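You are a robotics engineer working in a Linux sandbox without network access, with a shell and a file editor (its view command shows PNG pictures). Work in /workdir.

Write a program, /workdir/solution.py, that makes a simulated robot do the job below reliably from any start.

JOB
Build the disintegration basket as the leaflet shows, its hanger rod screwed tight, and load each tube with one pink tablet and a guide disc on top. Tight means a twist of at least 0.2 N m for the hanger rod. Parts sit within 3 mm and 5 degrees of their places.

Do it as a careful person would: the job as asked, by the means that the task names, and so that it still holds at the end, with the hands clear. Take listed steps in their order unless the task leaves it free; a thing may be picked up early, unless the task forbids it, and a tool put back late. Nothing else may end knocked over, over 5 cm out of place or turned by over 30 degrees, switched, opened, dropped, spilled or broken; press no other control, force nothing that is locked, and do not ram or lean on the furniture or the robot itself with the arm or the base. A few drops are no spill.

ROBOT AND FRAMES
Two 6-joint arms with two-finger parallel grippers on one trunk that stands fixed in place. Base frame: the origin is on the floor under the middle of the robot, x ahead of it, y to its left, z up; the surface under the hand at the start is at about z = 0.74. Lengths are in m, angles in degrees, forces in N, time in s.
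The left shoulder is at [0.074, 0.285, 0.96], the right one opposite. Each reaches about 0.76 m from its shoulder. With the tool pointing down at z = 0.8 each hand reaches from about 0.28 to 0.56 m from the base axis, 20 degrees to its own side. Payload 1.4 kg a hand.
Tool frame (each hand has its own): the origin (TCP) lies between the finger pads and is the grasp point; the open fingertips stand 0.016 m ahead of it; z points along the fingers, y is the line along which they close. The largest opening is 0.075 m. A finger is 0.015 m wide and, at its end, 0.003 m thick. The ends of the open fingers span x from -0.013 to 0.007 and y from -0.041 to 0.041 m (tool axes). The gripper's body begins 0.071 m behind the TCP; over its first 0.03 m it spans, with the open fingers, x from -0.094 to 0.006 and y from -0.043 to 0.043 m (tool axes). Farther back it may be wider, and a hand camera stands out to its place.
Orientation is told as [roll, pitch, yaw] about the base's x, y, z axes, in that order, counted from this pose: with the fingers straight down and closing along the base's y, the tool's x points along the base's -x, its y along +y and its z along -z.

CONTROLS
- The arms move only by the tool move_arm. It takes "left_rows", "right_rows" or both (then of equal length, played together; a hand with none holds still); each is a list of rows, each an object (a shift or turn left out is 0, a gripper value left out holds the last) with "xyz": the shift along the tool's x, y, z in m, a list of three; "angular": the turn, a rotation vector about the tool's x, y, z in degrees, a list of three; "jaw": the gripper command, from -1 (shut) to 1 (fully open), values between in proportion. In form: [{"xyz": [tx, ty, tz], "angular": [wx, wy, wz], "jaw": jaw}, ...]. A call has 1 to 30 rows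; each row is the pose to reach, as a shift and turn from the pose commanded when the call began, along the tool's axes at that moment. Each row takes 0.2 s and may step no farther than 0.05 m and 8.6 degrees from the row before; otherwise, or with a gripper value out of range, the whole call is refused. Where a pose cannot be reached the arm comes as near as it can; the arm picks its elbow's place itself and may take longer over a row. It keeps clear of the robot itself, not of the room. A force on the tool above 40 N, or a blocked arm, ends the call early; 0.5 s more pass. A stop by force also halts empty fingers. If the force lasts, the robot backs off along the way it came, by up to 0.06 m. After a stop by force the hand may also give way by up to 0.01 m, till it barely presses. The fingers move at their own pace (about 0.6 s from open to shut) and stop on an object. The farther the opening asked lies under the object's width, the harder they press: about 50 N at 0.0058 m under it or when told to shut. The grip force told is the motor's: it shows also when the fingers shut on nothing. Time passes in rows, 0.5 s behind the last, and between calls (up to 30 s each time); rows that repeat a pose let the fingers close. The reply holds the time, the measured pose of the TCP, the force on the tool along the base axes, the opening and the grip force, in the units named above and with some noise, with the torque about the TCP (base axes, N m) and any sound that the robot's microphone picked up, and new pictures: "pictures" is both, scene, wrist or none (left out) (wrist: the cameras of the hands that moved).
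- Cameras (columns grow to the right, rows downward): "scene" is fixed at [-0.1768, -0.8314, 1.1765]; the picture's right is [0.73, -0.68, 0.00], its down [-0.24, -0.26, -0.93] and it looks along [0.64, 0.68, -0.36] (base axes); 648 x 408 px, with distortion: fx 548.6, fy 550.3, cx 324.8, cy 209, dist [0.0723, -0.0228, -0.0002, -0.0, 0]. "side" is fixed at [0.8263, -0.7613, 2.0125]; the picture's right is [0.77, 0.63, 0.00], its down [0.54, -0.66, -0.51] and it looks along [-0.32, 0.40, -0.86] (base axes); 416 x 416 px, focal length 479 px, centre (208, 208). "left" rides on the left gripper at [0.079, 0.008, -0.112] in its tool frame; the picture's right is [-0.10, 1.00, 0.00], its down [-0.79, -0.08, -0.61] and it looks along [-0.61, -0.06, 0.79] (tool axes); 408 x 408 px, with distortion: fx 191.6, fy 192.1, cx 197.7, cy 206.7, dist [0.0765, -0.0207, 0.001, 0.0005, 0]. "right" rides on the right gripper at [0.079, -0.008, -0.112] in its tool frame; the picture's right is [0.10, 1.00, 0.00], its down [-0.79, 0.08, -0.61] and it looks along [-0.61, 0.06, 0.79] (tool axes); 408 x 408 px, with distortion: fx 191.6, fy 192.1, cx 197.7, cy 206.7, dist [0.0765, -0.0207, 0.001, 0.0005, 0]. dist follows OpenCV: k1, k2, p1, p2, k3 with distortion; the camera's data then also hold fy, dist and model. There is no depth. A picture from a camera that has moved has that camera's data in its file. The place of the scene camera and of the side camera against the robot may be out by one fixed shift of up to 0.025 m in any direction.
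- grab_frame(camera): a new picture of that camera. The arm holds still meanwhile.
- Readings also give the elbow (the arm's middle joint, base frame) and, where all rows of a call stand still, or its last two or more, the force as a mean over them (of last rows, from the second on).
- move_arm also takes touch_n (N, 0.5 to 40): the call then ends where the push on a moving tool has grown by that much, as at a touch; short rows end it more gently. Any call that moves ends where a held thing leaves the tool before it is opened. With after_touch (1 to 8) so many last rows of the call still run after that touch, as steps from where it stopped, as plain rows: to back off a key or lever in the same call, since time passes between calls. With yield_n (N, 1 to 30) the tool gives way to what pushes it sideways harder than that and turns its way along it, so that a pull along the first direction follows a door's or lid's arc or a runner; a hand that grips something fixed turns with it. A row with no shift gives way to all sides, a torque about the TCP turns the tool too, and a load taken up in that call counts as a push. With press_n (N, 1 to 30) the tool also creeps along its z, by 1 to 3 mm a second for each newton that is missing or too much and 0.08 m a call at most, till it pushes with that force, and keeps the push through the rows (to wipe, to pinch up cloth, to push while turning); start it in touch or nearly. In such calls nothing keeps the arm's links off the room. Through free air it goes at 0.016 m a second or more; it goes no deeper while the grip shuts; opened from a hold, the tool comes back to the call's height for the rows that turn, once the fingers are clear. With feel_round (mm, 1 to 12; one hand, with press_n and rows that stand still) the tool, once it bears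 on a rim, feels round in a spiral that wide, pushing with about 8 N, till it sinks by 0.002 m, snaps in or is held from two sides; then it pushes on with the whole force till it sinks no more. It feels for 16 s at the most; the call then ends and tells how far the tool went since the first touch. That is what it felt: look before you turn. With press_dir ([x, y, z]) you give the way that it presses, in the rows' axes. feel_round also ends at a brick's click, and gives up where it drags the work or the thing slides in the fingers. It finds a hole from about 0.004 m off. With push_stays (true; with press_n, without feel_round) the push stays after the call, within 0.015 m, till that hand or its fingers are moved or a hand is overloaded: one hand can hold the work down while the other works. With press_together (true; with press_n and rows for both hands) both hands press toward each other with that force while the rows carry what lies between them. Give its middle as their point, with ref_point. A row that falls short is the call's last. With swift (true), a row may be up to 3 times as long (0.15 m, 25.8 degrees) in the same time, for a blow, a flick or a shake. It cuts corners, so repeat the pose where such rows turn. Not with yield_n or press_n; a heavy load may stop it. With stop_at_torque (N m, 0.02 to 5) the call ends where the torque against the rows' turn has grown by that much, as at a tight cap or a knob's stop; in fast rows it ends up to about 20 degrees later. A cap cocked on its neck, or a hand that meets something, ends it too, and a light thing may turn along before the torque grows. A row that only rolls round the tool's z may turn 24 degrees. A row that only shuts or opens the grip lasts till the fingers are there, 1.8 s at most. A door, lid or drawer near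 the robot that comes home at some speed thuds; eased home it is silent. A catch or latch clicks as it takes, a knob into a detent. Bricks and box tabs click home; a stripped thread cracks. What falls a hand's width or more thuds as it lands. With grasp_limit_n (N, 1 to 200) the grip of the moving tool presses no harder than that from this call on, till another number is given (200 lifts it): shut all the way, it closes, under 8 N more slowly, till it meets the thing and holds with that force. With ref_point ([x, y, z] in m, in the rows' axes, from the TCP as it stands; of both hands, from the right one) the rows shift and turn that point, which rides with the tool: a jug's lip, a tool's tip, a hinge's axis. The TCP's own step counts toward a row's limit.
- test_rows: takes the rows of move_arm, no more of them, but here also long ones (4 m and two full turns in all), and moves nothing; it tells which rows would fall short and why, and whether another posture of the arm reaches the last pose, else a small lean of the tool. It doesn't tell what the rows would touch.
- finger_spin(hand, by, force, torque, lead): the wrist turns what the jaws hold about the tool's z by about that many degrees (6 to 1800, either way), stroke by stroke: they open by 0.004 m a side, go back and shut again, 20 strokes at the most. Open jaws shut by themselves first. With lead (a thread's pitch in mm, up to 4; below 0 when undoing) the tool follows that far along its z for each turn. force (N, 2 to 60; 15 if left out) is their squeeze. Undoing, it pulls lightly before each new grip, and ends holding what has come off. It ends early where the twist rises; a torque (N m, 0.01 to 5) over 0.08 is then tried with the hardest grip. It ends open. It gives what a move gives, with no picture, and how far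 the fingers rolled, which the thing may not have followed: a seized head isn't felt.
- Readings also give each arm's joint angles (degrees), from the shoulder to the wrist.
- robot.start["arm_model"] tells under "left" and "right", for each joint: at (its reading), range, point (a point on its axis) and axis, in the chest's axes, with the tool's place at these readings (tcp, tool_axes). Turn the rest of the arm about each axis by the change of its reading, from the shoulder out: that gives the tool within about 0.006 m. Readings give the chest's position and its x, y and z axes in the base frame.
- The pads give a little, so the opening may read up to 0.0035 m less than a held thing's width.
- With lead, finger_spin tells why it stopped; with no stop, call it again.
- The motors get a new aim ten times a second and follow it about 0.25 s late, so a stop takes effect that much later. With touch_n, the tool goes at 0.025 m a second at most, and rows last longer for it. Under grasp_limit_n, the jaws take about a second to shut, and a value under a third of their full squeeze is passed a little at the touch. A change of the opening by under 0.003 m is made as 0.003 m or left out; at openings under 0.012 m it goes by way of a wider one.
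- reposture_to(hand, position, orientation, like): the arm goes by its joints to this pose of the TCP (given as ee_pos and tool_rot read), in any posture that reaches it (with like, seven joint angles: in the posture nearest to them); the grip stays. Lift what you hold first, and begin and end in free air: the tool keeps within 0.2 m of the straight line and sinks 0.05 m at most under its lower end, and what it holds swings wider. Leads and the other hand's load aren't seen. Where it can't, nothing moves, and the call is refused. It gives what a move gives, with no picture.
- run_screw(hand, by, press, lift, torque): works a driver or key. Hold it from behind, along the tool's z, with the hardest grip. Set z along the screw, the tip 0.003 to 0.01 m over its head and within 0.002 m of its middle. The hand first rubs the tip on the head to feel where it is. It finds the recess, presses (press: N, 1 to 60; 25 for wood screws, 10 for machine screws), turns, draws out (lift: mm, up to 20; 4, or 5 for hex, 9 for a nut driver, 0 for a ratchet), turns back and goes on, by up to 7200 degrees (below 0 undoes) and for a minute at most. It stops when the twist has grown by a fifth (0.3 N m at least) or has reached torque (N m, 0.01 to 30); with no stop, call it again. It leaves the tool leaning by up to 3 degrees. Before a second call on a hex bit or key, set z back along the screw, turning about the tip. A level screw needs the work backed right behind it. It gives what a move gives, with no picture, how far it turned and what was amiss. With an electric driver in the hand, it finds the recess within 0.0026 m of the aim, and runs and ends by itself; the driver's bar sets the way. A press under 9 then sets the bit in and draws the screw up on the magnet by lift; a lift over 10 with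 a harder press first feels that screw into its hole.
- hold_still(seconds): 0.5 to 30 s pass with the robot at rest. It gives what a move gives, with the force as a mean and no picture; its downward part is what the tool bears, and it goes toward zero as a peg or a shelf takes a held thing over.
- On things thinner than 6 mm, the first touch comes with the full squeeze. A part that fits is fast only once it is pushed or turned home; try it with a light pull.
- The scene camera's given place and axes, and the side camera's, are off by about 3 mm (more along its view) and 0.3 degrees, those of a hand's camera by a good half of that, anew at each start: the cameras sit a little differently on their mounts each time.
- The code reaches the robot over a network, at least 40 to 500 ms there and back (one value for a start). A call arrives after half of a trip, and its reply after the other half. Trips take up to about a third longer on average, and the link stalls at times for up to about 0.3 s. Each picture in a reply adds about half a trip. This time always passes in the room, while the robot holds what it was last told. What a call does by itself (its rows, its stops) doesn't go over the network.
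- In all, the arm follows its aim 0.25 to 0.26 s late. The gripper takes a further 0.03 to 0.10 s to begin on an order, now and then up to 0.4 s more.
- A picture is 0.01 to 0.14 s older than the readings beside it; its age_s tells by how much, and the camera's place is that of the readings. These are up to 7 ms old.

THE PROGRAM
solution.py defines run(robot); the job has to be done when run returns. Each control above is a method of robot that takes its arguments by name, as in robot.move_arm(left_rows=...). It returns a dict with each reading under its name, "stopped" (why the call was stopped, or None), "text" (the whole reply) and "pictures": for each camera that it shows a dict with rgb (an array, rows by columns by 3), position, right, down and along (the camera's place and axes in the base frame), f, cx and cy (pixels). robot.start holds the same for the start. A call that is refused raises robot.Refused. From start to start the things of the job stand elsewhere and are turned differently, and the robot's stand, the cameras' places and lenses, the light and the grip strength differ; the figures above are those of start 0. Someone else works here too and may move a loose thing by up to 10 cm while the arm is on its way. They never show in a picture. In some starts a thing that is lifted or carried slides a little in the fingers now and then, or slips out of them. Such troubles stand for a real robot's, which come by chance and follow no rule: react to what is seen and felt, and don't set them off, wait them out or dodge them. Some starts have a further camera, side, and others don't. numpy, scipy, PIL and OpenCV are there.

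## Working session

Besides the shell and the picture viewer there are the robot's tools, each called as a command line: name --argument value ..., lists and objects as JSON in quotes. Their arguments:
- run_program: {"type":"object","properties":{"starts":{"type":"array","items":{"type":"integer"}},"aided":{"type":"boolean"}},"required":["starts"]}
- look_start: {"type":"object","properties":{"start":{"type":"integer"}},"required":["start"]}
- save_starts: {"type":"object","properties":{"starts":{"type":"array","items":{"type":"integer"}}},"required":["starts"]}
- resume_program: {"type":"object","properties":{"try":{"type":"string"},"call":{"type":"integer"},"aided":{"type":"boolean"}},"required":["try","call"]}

Start 0 reads:
time: 0.0
left_ee_pos: [0.2724, 0.0256, 0.9708]
left_tool_rot: [0.0, -0.3, -0.2]
left_wrist_force: [0.3, -0.7, -0.1]
left_torque: [0.0, -0.01, -0.03]
left_width: 0.075
left_finger_force: 0.0
left_joint angles: [47.1, 22.8, 0.0, 79.1, 77.9, 90.3, 46.9]
left_elbow: [0.1441, 0.2099, 1.2028]
right_ee_pos: [0.2964, -0.2612, 0.9704]
right_tool_rot: [0.2, -0.2, -0.1]
right_wrist_force: [-0.3, -0.2, 0.1]
right_torque: [0.02, 0.0, 0.02]
right_width: 0.075
right_finger_force: 0.0
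right_joint angles: [7.7, 2.2, 0.0, 104.5, 73.0, 89.8, 7.9]
right_elbow: [0.0902, -0.2961, 1.2239]
chest position: [0.0001, 0.0002, 0.9602]
chest axes: [[1.0, -0.0004, 0.0], [0.0004, 1.0, 0.0], [0.0, 0.0, 1.0]]
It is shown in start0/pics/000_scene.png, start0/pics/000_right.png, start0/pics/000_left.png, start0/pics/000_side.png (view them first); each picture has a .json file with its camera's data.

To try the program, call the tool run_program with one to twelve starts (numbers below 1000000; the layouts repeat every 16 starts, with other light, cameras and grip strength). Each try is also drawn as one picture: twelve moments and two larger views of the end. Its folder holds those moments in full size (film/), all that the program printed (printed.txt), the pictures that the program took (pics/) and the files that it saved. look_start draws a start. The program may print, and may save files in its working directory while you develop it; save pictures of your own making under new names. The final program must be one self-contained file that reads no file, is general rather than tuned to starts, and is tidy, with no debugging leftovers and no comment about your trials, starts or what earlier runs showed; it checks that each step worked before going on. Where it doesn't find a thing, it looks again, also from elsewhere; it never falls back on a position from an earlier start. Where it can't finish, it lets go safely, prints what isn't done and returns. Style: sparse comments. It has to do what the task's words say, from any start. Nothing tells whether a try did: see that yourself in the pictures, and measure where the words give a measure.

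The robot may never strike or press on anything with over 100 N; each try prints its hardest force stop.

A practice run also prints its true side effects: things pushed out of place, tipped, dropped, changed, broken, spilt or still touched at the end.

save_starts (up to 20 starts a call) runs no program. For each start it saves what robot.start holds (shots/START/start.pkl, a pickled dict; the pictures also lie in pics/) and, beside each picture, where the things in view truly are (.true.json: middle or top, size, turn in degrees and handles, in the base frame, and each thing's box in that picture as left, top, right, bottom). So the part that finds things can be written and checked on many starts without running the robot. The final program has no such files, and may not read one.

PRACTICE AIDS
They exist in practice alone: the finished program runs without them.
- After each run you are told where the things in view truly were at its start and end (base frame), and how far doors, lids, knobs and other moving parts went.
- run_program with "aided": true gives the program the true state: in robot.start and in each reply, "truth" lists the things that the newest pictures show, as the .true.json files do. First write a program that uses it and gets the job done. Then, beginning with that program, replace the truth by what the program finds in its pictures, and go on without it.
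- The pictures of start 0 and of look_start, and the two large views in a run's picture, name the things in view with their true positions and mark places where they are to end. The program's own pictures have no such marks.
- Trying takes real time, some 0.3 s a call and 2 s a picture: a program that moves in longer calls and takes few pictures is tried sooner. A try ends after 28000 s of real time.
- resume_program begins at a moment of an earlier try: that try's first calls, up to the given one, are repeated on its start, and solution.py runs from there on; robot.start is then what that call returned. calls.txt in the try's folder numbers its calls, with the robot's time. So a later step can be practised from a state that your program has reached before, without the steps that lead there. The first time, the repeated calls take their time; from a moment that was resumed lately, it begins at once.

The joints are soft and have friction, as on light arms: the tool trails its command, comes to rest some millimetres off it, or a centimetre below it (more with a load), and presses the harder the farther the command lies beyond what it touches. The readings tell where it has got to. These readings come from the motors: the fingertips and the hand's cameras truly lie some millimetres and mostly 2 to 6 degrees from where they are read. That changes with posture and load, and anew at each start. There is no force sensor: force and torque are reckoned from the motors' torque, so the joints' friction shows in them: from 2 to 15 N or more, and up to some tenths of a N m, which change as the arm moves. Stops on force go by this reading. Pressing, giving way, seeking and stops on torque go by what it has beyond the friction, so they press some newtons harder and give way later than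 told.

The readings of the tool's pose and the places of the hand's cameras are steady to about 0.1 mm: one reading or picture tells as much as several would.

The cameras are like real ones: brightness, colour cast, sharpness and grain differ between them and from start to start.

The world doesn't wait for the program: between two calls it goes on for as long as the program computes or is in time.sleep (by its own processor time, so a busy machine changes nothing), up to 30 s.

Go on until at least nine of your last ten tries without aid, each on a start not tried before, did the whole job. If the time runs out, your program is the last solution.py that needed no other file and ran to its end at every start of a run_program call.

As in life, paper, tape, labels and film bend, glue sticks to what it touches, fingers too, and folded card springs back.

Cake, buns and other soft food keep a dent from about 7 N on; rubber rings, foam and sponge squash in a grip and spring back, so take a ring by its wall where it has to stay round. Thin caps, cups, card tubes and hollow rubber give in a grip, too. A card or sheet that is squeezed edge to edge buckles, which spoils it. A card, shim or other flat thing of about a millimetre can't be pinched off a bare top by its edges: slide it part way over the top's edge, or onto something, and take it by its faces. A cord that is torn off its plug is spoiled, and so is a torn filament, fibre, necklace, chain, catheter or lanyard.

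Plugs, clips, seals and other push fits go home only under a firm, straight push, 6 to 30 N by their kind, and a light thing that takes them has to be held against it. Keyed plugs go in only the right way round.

```bash
cd /workdir; ls -laR . | head -50; cat start0/pics/*.json
```

```text
.:
total 16
drwxr-xr-x  4 agent agent 4096 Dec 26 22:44 .
drwxr-xr-x 22 root  root  4096 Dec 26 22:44 ..
drwxr-xr-x  2 agent agent 4096 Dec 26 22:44 pics
drwxr-xr-x  3 agent agent 4096 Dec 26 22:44 start0

./pics:
total 8
drwxr-xr-x 2 agent agent 4096 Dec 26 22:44 .
drwxr-xr-x 4 agent agent 4096 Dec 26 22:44 ..

./start0:
total 12
drwxr-xr-x 3 agent agent 4096 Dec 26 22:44 .
drwxr-xr-x 4 agent agent 4096 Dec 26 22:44 ..
drwxr-xr-x 2 agent agent 4096 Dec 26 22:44 pics

./start0/pics:
total 1172
drwxr-xr-x 2 agent agent   4096 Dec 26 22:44 .
drwxr-xr-x 3 agent agent   4096 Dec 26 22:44 ..
-rw-r--r-- 1 agent agent    277 Jan  1  1970 000_left.json
-rw-r--r-- 1 agent agent 225829 Jan  1  1970 000_left.png
-rw-r--r-- 1 agent agent    274 Jan  1  1970 000_right.json
-rw-r--r-- 1 agent agent 228821 Jan  1  1970 000_right.png
-rw-r--r-- 1 agent agent    276 Jan  1  1970 000_scene.json
-rw-r--r-- 1 agent agent 428467 Jan  1  1970 000_scene.png
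-rw-r--r-- 1 agent agent    197 Jan  1  1970 000_side.json
-rw-r--r-- 1 agent agent 284758 Jan  1  1970 000_side.png
{"position": [0.1926, 0.0337, 1.0834], "right": [0.1011, 0.9949, -0.0006], "down": [0.7833, -0.0793, 0.6165], "along": [0.6133, -0.0627, -0.7873], "f": 191.6, "cx": 197.7, "cy": 206.7, "fy": 192.1, "dist": [0.0765, -0.0207, 0.001, 0.0005, 0], "model": "radial", "age_s": 0.051}{"position": [0.2166, -0.2698, 1.0815], "right": [-0.095, 0.9955, 0.0026], "down": [0.785, 0.0732, 0.6151], "along": [0.6121, 0.0604, -0.7884], "f": 191.6, "cx": 197.7, "cy": 206.7, "fy": 192.1, "dist": [0.0765, -0.0207, 0.001, 0.0005, 0], "model": "radial", "age_s": 0.038}{"position": [-0.1768, -0.8314, 1.1765], "right": [0.7318, -0.6815, 0.0], "down": [-0.2442, -0.2622, -0.9336], "along": [0.6363, 0.6832, -0.3583], "f": 548.6, "cx": 324.8, "cy": 209.0, "fy": 550.3, "dist": [0.0723, -0.0228, -0.0002, -0.0, 0], "model": "radial", "age_s": 0.05}{"position": [0.8263, -0.7613, 2.0125], "right": [0.7738, 0.6334, 0.0], "down": [0.544, -0.6646, -0.5123], "along": [-0.3245, 0.3964, -0.8588], "f": 479.2, "cx": 208.0, "cy": 208.0, "age_s": 0.042}
```

View /workdir/start0/pics/000_scene.png

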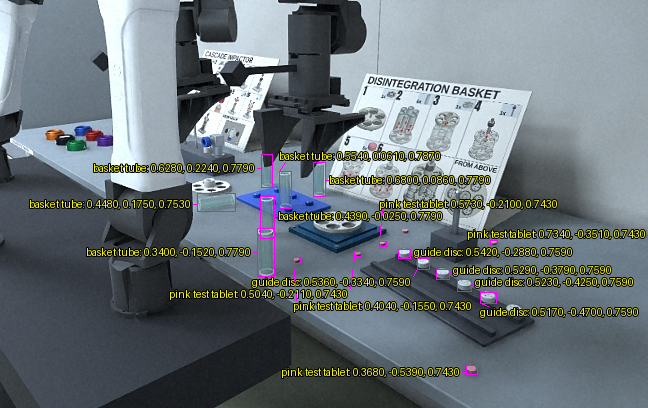

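View /workdir/start0/pics/000_right.png

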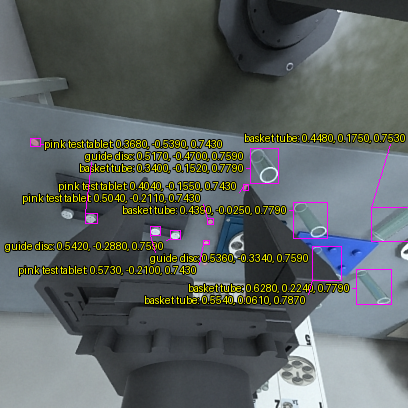

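View /workdir/start0/pics/000_left.png

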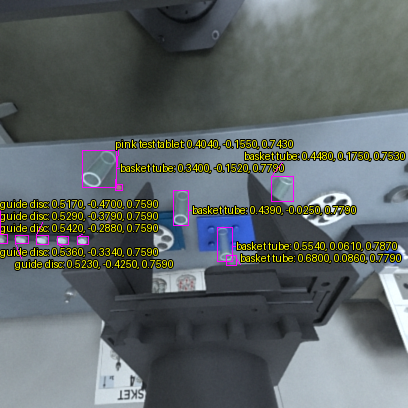

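View /workdir/start0/pics/000_side.png

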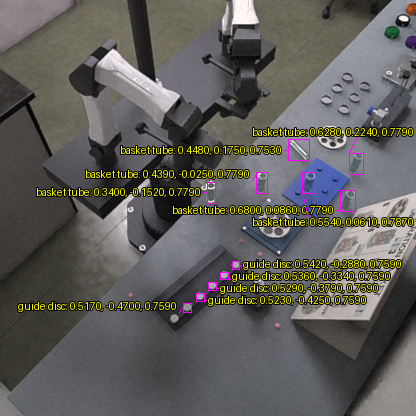

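save_starts --starts '[0,1,2,3,4,5,6,7,8,9,10,11,12,13,14,15]'

```text
shots/0: start.pkl, pics/000_scene.true.json, pics/000_right.true.json, pics/000_left.true.json, pics/000_side.true.json
shots/1: start.pkl, pics/000_scene.true.json, pics/000_right.true.json, pics/000_left.true.json, pics/000_side.true.json
shots/2: start.pkl, pics/000_scene.true.json, pics/000_right.true.json, pics/000_left.true.json, pics/000_side.true.json
shots/3: start.pkl, pics/000_scene.true.json, pics/000_right.true.json, pics/000_left.true.json, pics/000_side.true.json
shots/4: start.pkl, pics/000_scene.true.json, pics/000_right.true.json, pics/000_left.true.json, pics/000_side.true.json
shots/5: start.pkl, pics/000_scene.true.json, pics/000_right.true.json, pics/000_left.true.json, pics/000_side.true.json
shots/6: start.pkl, pics/000_scene.true.json, pics/000_right.true.json, pics/000_left.true.json, pics/000_side.true.json
shots/7: start.pkl, pics/000_scene.true.json, pics/000_right.true.json, pics/000_left.true.json, pics/000_side.true.json
shots/8: start.pkl, pics/000_scene.true.json, pics/000_right.true.json, pics/000_left.true.json, pics/000_side.true.json
shots/9: start.pkl, pics/000_scene.true.json, pics/000_right.true.json, pics/000_left.true.json, pics/000_side.true.json
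shots/10: start.pkl, pics/000_scene.true.json, pics/000_right.true.json, pics/000_left.true.json, pics/000_side.true.json
shots/11: start.pkl, pics/000_scene.true.json, pics/000_right.true.json, pics/000_left.true.json, pics/000_side.true.json
shots/12: start.pkl, pics/000_scene.true.json, pics/000_right.true.json, pics/000_left.true.json, pics/000_side.true.json
shots/13: start.pkl, pics/000_scene.true.json, pics/000_right.true.json, pics/000_left.true.json, pics/000_side.true.json
shots/14: start.pkl, pics/000_scene.true.json, pics/000_right.true.json, pics/000_left.true.json, pics/000_side.true.json
shots/15: start.pkl, pics/000_scene.true.json, pics/000_right.true.json, pics/000_left.true.json, pics/000_side.true.json
```

```bash
cd /workdir; nproc; free -g; python3 -c "import sys, numpy, scipy, cv2, PIL; print(sys.version, numpy.__version__, scipy.__version__, cv2.__version__, PIL.__version__)"; pip list 2>/dev/null | head -50
```

```text
2
               total        used        free      shared  buff/cache   available
Mem:               3           0           3           0           0           3
Swap:              0           0           0
3.13.15 (main, Aug  5 2026, 12:25:43) [GCC 15.3.0] 2.3.5 1.16.1 4.12.0 12.3.0
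```

```bash
cd /workdir; ls -R shots/0; cat shots/0/pics/000_scene.true.json; echo; cat shots/0/pics/000_side.true.json; echo; python3 -c "
import pickle
d=pickle.load(open('shots/0/start.pkl','rb'))
for k,v in d.items():
    if k=='pictures':
        for c,p in v.items(): print(c,{a:(b.shape if hasattr(b,'shape') and a=='rgb' else b) for a,b in p.items()})
    else: print(k,':',v)
"
```

```text
shots/0:
pics
start.pkl

shots/0/pics:
000_left.json
000_left.png
000_left.true.json
000_right.json
000_right.png
000_right.true.json
000_scene.json
000_scene.png
000_scene.true.json
000_side.json
000_side.png
000_side.true.json
{"time_s": 0.0, "things": [{"name": "basket tube", "centre": [0.68, 0.086, 0.779], "size": [0.026, 0.026, 0.078], "yaw": 146.0, "tilt": 0, "foot_top_z": [0.74, 0.817], "box": [313, 162, 325, 196]}, {"name": "pink test tablet", "centre": [0.734, -0.351, 0.743], "size": [0.012, 0.012, 0.006], "yaw": -115.0, "tilt": 0, "foot_top_z": [0.74, 0.746], "box": [490, 240, 497, 245]}, {"name": "guide disc", "centre": [0.542, -0.288, 0.759], "size": [0.021, 0.021, 0.01], "yaw": -98.0, "tilt": 0, "foot_top_z": [0.754, 0.763], "box": [398, 249, 410, 258]}, {"name": "basket tube", "centre": [0.439, -0.025, 0.779], "size": [0.026, 0.026, 0.078], "yaw": 42.0, "tilt": 0, "foot_top_z": [0.74, 0.817], "box": [260, 196, 274, 238]}, {"name": "pink test tablet", "centre": [0.368, -0.539, 0.743], "size": [0.012, 0.012, 0.006], "yaw": -32.0, "tilt": 0, "foot_top_z": [0.74, 0.746], "box": [466, 365, 477, 374]}, {"name": "guide disc", "centre": [0.536, -0.334, 0.759], "size": [0.021, 0.021, 0.01], "yaw": -98.0, "tilt": 0, "foot_top_z": [0.754, 0.763], "box": [417, 258, 429, 269]}, {"name": "basket tube", "centre": [0.34, -0.152, 0.779], "size": [0.026, 0.026, 0.078], "yaw": 23.0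, "tilt": 0, "foot_top_z": [0.74, 0.817], "box": [257, 228, 274, 276]}, {"name": "pink test tablet", "centre": [0.504, -0.211, 0.743], "size": [0.012, 0.012, 0.006], "yaw": -119.0, "tilt": 0, "foot_top_z": [0.74, 0.746], "box": [354, 251, 361, 256]}, {"name": "guide disc", "centre": [0.529, -0.379, 0.759], "size": [0.021, 0.021, 0.01], "yaw": -98.0, "tilt": 0, "foot_top_z": [0.754, 0.763], "box": [436, 269, 449, 279]}, {"name": "basket tube", "centre": [0.628, 0.224, 0.779], "size": [0.026, 0.026, 0.078], "yaw": -88.0, "tilt": 0, "foot_top_z": [0.74, 0.817], "box": [261, 154, 272, 187]}, {"name": "pink test tablet", "centre": [0.573, -0.21, 0.743], "size": [0.012, 0.012, 0.006], "yaw": 88.0, "tilt": 0, "foot_top_z": [0.74, 0.746], "box": [379, 241, 386, 246]}, {"name": "guide disc", "centre": [0.523, -0.425, 0.759], "size": [0.021, 0.021, 0.01], "yaw": -98.0, "tilt": 0, "foot_top_z": [0.754, 0.763], "box": [457, 279, 471, 291]}, {"name": "basket tube", "centre": [0.448, 0.175, 0.753], "size": [0.026, 0.026, 0.078], "yaw": -107.0, "tilt": 90, "foot_top_z": [0.735, 0.771], "box": [197, 193, 235, 211]}, {"name": "pink test tablet", "centre": [0.404, -0.155, 0.743], "size": [0.012, 0.012, 0.006], "yaw": 12.0, "tilt": 0, "foot_top_z": [0.74, 0.746], "box": [293, 257, 300, 263]}, {"name": "guide disc", "centre": [0.517, -0.47, 0.759], "size": [0.021, 0.021, 0.01], "yaw": -98.0, "tilt": 0, "foot_top_z": [0.754, 0.763], "box": [480, 292, 496, 303]}, {"name": "basket tube", "centre": [0.554, 0.061, 0.787], "size": [0.026, 0.026, 0.078], "yaw": 120.0, "tilt": 0, "foot_top_z": [0.748, 0.825], "box": [279, 171, 291, 208]}]}
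{"time_s": 0.0, "things": [{"name": "basket tube", "centre": [0.68, 0.086, 0.779], "size": [0.026, 0.026, 0.078], "yaw": 146.0, "tilt": 0, "foot_top_z": [0.74, 0.817], "box": [340, 190, 355, 211]}, {"name": "pink test tablet", "centre": [0.734, -0.351, 0.743], "size": [0.012, 0.012, 0.006], "yaw": -115.0, "tilt": 0, "foot_top_z": [0.74, 0.746]}, {"name": "guide disc", "centre": [0.542, -0.288, 0.759], "size": [0.021, 0.021, 0.01], "yaw": -98.0, "tilt": 0, "foot_top_z": [0.754, 0.763], "box": [232, 261, 239, 269]}, {"name": "basket tube", "centre": [0.439, -0.025, 0.779], "size": [0.026, 0.026, 0.078], "yaw": 42.0, "tilt": 0, "foot_top_z": [0.74, 0.817], "box": [256, 172, 267, 193]}, {"name": "pink test tablet", "centre": [0.368, -0.539, 0.743], "size": [0.012, 0.012, 0.006], "yaw": -32.0, "tilt": 0, "foot_top_z": [0.74, 0.746]}, {"name": "guide disc", "centre": [0.536, -0.334, 0.759], "size": [0.021, 0.021, 0.01], "yaw": -98.0, "tilt": 0, "foot_top_z": [0.754, 0.763], "box": [220, 272, 228, 279]}, {"name": "basket tube", "centre": [0.34, -0.152, 0.779], "size": [0.026, 0.026, 0.078], "yaw": 23.0, "tilt": 0, "foot_top_z": [0.74, 0.817], "box": [207, 182, 215, 203]}, {"name": "pink test tablet", "centre": [0.504, -0.211, 0.743], "size": [0.012, 0.012, 0.006], "yaw": -119.0, "tilt": 0, "foot_top_z": [0.74, 0.746]}, {"name": "guide disc", "centre": [0.529, -0.379, 0.759], "size": [0.021, 0.021, 0.01], "yaw": -98.0, "tilt": 0, "foot_top_z": [0.754, 0.763], "box": [208, 282, 216, 290]}, {"name": "basket tube", "centre": [0.628, 0.224, 0.779], "size": [0.026, 0.026, 0.078], "yaw": -88.0, "tilt": 0, "foot_top_z": [0.74, 0.817], "box": [349, 153, 363, 174]}, {"name": "pink test tablet", "centre": [0.573, -0.21, 0.743], "size": [0.012, 0.012, 0.006], "yaw": 88.0, "tilt": 0, "foot_top_z":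 [0.74, 0.746]}, {"name": "guide disc", "centre": [0.523, -0.425, 0.759], "size": [0.021, 0.021, 0.01], "yaw": -98.0, "tilt": 0, "foot_top_z": [0.754, 0.763], "box": [196, 293, 204, 301]}, {"name": "basket tube", "centre": [0.448, 0.175, 0.753], "size": [0.026, 0.026, 0.078], "yaw": -107.0, "tilt": 90, "foot_top_z": [0.735, 0.771], "box": [288, 139, 309, 160]}, {"name": "pink test tablet", "centre": [0.404, -0.155, 0.743], "size": [0.012, 0.012, 0.006], "yaw": 12.0, "tilt": 0, "foot_top_z": [0.74, 0.746]}, {"name": "guide disc", "centre": [0.517, -0.47, 0.759], "size": [0.021, 0.021, 0.01], "yaw": -98.0, "tilt": 0, "foot_top_z": [0.754, 0.763], "box": [183, 303, 191, 312]}, {"name": "basket tube", "centre": [0.554, 0.061, 0.787], "size": [0.026, 0.026, 0.078], "yaw": 120.0, "tilt": 0, "foot_top_z": [0.748, 0.825], "box": [302, 172, 315, 193]}]}
stopped : None
text : time: 0.0
left_ee_pos: [0.2724, 0.0256, 0.9708]
left_tool_rot: [0.0, -0.3, -0.2]
left_wrist_force: [0.3, -0.7, -0.1]
left_torque: [0.0, -0.01, -0.03]
left_width: 0.075
left_finger_force: 0.0
left_joint angles: [47.1, 22.8, 0.0, 79.1, 77.9, 90.3, 46.9]
left_elbow: [0.1441, 0.2099, 1.2028]
right_ee_pos: [0.2964, -0.2612, 0.9704]
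right_tool_rot: [0.2, -0.2, -0.1]
right_wrist_force: [-0.3, -0.2, 0.1]
right_torque: [0.02, 0.0, 0.02]
right_width: 0.075
right_finger_force: 0.0
right_joint angles: [7.7, 2.2, 0.0, 104.5, 73.0, 89.8, 7.9]
right_elbow: [0.0902, -0.2961, 1.2239]
chest position: [0.0001, 0.0002, 0.9602]
chest axes: [[1.0, -0.0004, 0.0], [0.0004, 1.0, 0.0], [0.0, 0.0, 1.0]]
time : 0.0
left_ee_pos : [0.2724, 0.0256, 0.9708]
left_tool_rot : [0.0, -0.3, -0.2]
left_wrist_force : [0.3, -0.7, -0.1]
left_torque : [0.0, -0.01, -0.03]
left_width : 0.075
left_finger_force : 0.0
left_joint angles : [47.1, 22.8, 0.0, 79.1, 77.9, 90.3, 46.9]
left_elbow : [0.1441, 0.2099, 1.2028]
right_ee_pos : [0.2964, -0.2612, 0.9704]
right_tool_rot : [0.2, -0.2, -0.1]
right_wrist_force : [-0.3, -0.2, 0.1]
right_torque : [0.02, 0.0, 0.02]
right_width : 0.075
right_finger_force : 0.0
right_joint angles : [7.7, 2.2, 0.0, 104.5, 73.0, 89.8, 7.9]
right_elbow : [0.0902, -0.2961, 1.2239]
chest position : [0.0001, 0.0002, 0.9602]
chest axes : [[1.0, -0.0004, 0.0], [0.0004, 1.0, 0.0], [0.0, 0.0, 1.0]]
scene {'position': array([-0.1768, -0.8314,  1.1765]), 'right': array([ 0.7318, -0.6815,  0.    ]), 'down': array([-0.2442, -0.2622, -0.9336]), 'along': array([ 0.6363,  0.6832, -0.3583]), 'f': 548.6, 'cx': 324.8, 'cy': 209.0, 'fy': 550.3, 'dist': array([ 0.0723, -0.0228, -0.0002, -0.    ,  0.    ]), 'model': 'radial', 'age_s': 0.05, 'rgb': (408, 648, 3)}
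right {'position': array([ 0.2166, -0.2698,  1.0815]), 'right': array([-0.095 ,  0.9955,  0.0026]), 'down': array([0.785 , 0.0732, 0.6151]), 'along': array([ 0.6121,  0.0604, -0.7884]), 'f': 191.6, 'cx': 197.7, 'cy': 206.7, 'fy': 192.1, 'dist': array([ 0.0765, -0.0207,  0.001 ,  0.0005,  0.    ]), 'model': 'radial', 'age_s': 0.038, 'rgb': (408, 408, 3)}
left {'position': array([0.1926, 0.0337, 1.0834]), 'right': array([ 1.011e-01,  9.949e-01, -6.000e-04]), 'down': array([ 0.7833, -0.0793,  0.6165]), 'along': array([ 0.6133, -0.0627, -0.7873]), 'f': 191.6, 'cx': 197.7, 'cy': 206.7, 'fy': 192.1, 'dist': array([ 0.0765, -0.0207,  0.001 ,  0.0005,  0.    ]), 'model': 'radial', 'age_s': 0.051, 'rgb': (408, 408, 3)}
side {'position': array([ 0.8263, -0.7613,  2.0125]), 'right': array([0.7738, 0.6334, 0.    ]), 'down': array([ 0.544 , -0.6646, -0.5123]), 'along': array([-0.3245,  0.3964, -0.8588]), 'f': 479.2, 'cx': 208.0, 'cy': 208.0, 'age_s': 0.042, 'rgb': (416, 416, 3)}
arm_model : {'left': {'at': [47.06, 22.84, 0.0, 79.05, 77.88, 90.25, 46.89], 'range': [[-148.0, 173.0], [-88.0, 118.0], [0.0, 0.0], [2.0, 175.0], [-88.0, 88.0], [2.0, 178.0], [-118.0, 118.0]], 'point': [[0.06, 0.3, -0.0409], [0.0736, 0.2853, 0.0], [0.0736, 0.2853, 0.0], [0.1434, 0.2103, 0.2433], [0.3152, 0.0258, 0.2515], [0.3423, -0.0033, 0.1777], [0.3156, 0.0256, 0.1422]], 'axis': [[0.0, 0.0, -1.0], [0.732, 0.6813, 0.0], [0.0, 0.0, 0.0], [0.732, 0.6813, 0.0], [0.732, 0.6813, 0.0], [0.6813, -0.732, 0.0039], [-0.0059, -0.0001, 1.0]], 'slides': [False, False, False, False, False, False, False], 'tcp': [0.2724, 0.0257, 0.0109], 'tool_axes': [[-1.0, 0.003, -0.0059], [0.003, 1.0, 0.0001], [0.0059, 0.0001, -1.0]]}, 'right': {'at': [7.75, 2.2, 0.0, 104.49, 73.04, 89.78, 7.86], 'range': [[-148.0, 173.0], [-88.0, 118.0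], [0.0, 0.0], [2.0, 175.0], [-88.0, 88.0], [2.0, 178.0], [-118.0, 118.0]], 'point': [[0.06, -0.3, -0.0409], [0.0798, -0.2973, 0.0], [0.0798, -0.2973, 0.0], [0.0899, -0.2959, 0.2638], [0.3395, -0.262, 0.2509], [0.379, -0.2566, 0.1771], [0.34, -0.2618, 0.1416]], 'axis': [[0.0, 0.0, 1.0], [-0.1348, 0.9909, 0.0], [0.0, 0.0, 0.0], [-0.1348, 0.9909, 0.0], [-0.1348, 0.9909, 0.0], [-0.9909, -0.1348, -0.0046], [0.0041, 0.0044, -1.0]], 'slides': [False, False, False, False, False, False, False], 'tcp': [0.2965, -0.2611, 0.0104], 'tool_axes': [[-1.0, 0.002, -0.004], [0.002, 1.0, 0.0044], [0.0041, 0.0044, -1.0]]}}
```

```bash
cd /workdir; mkdir -p v; cat > up.py <<'EOF'
import sys
from PIL import Image
# up.py src dst scale [l t r b]
src,dst,s=sys.argv[1],sys.argv[2],float(sys.argv[3])
im=Image.open(src).convert('RGB')
if len(sys.argv)>4: im=im.crop(tuple(int(a) for a in sys.argv[4:8]))
im.resize((int(im.width*s),int(im.height*s)),Image.BICUBIC).save(dst)
EOF
python3 up.py shots/0/pics/000_scene.png v/a.png 3.5 170 40 560 380; python3 up.py shots/0/pics/000_scene.png v/b.png 6 320 60 540 240; python3 up.py shots/0/pics/000_side.png v/c.png 5 150 60 416 350
```

```text
(no output)
```

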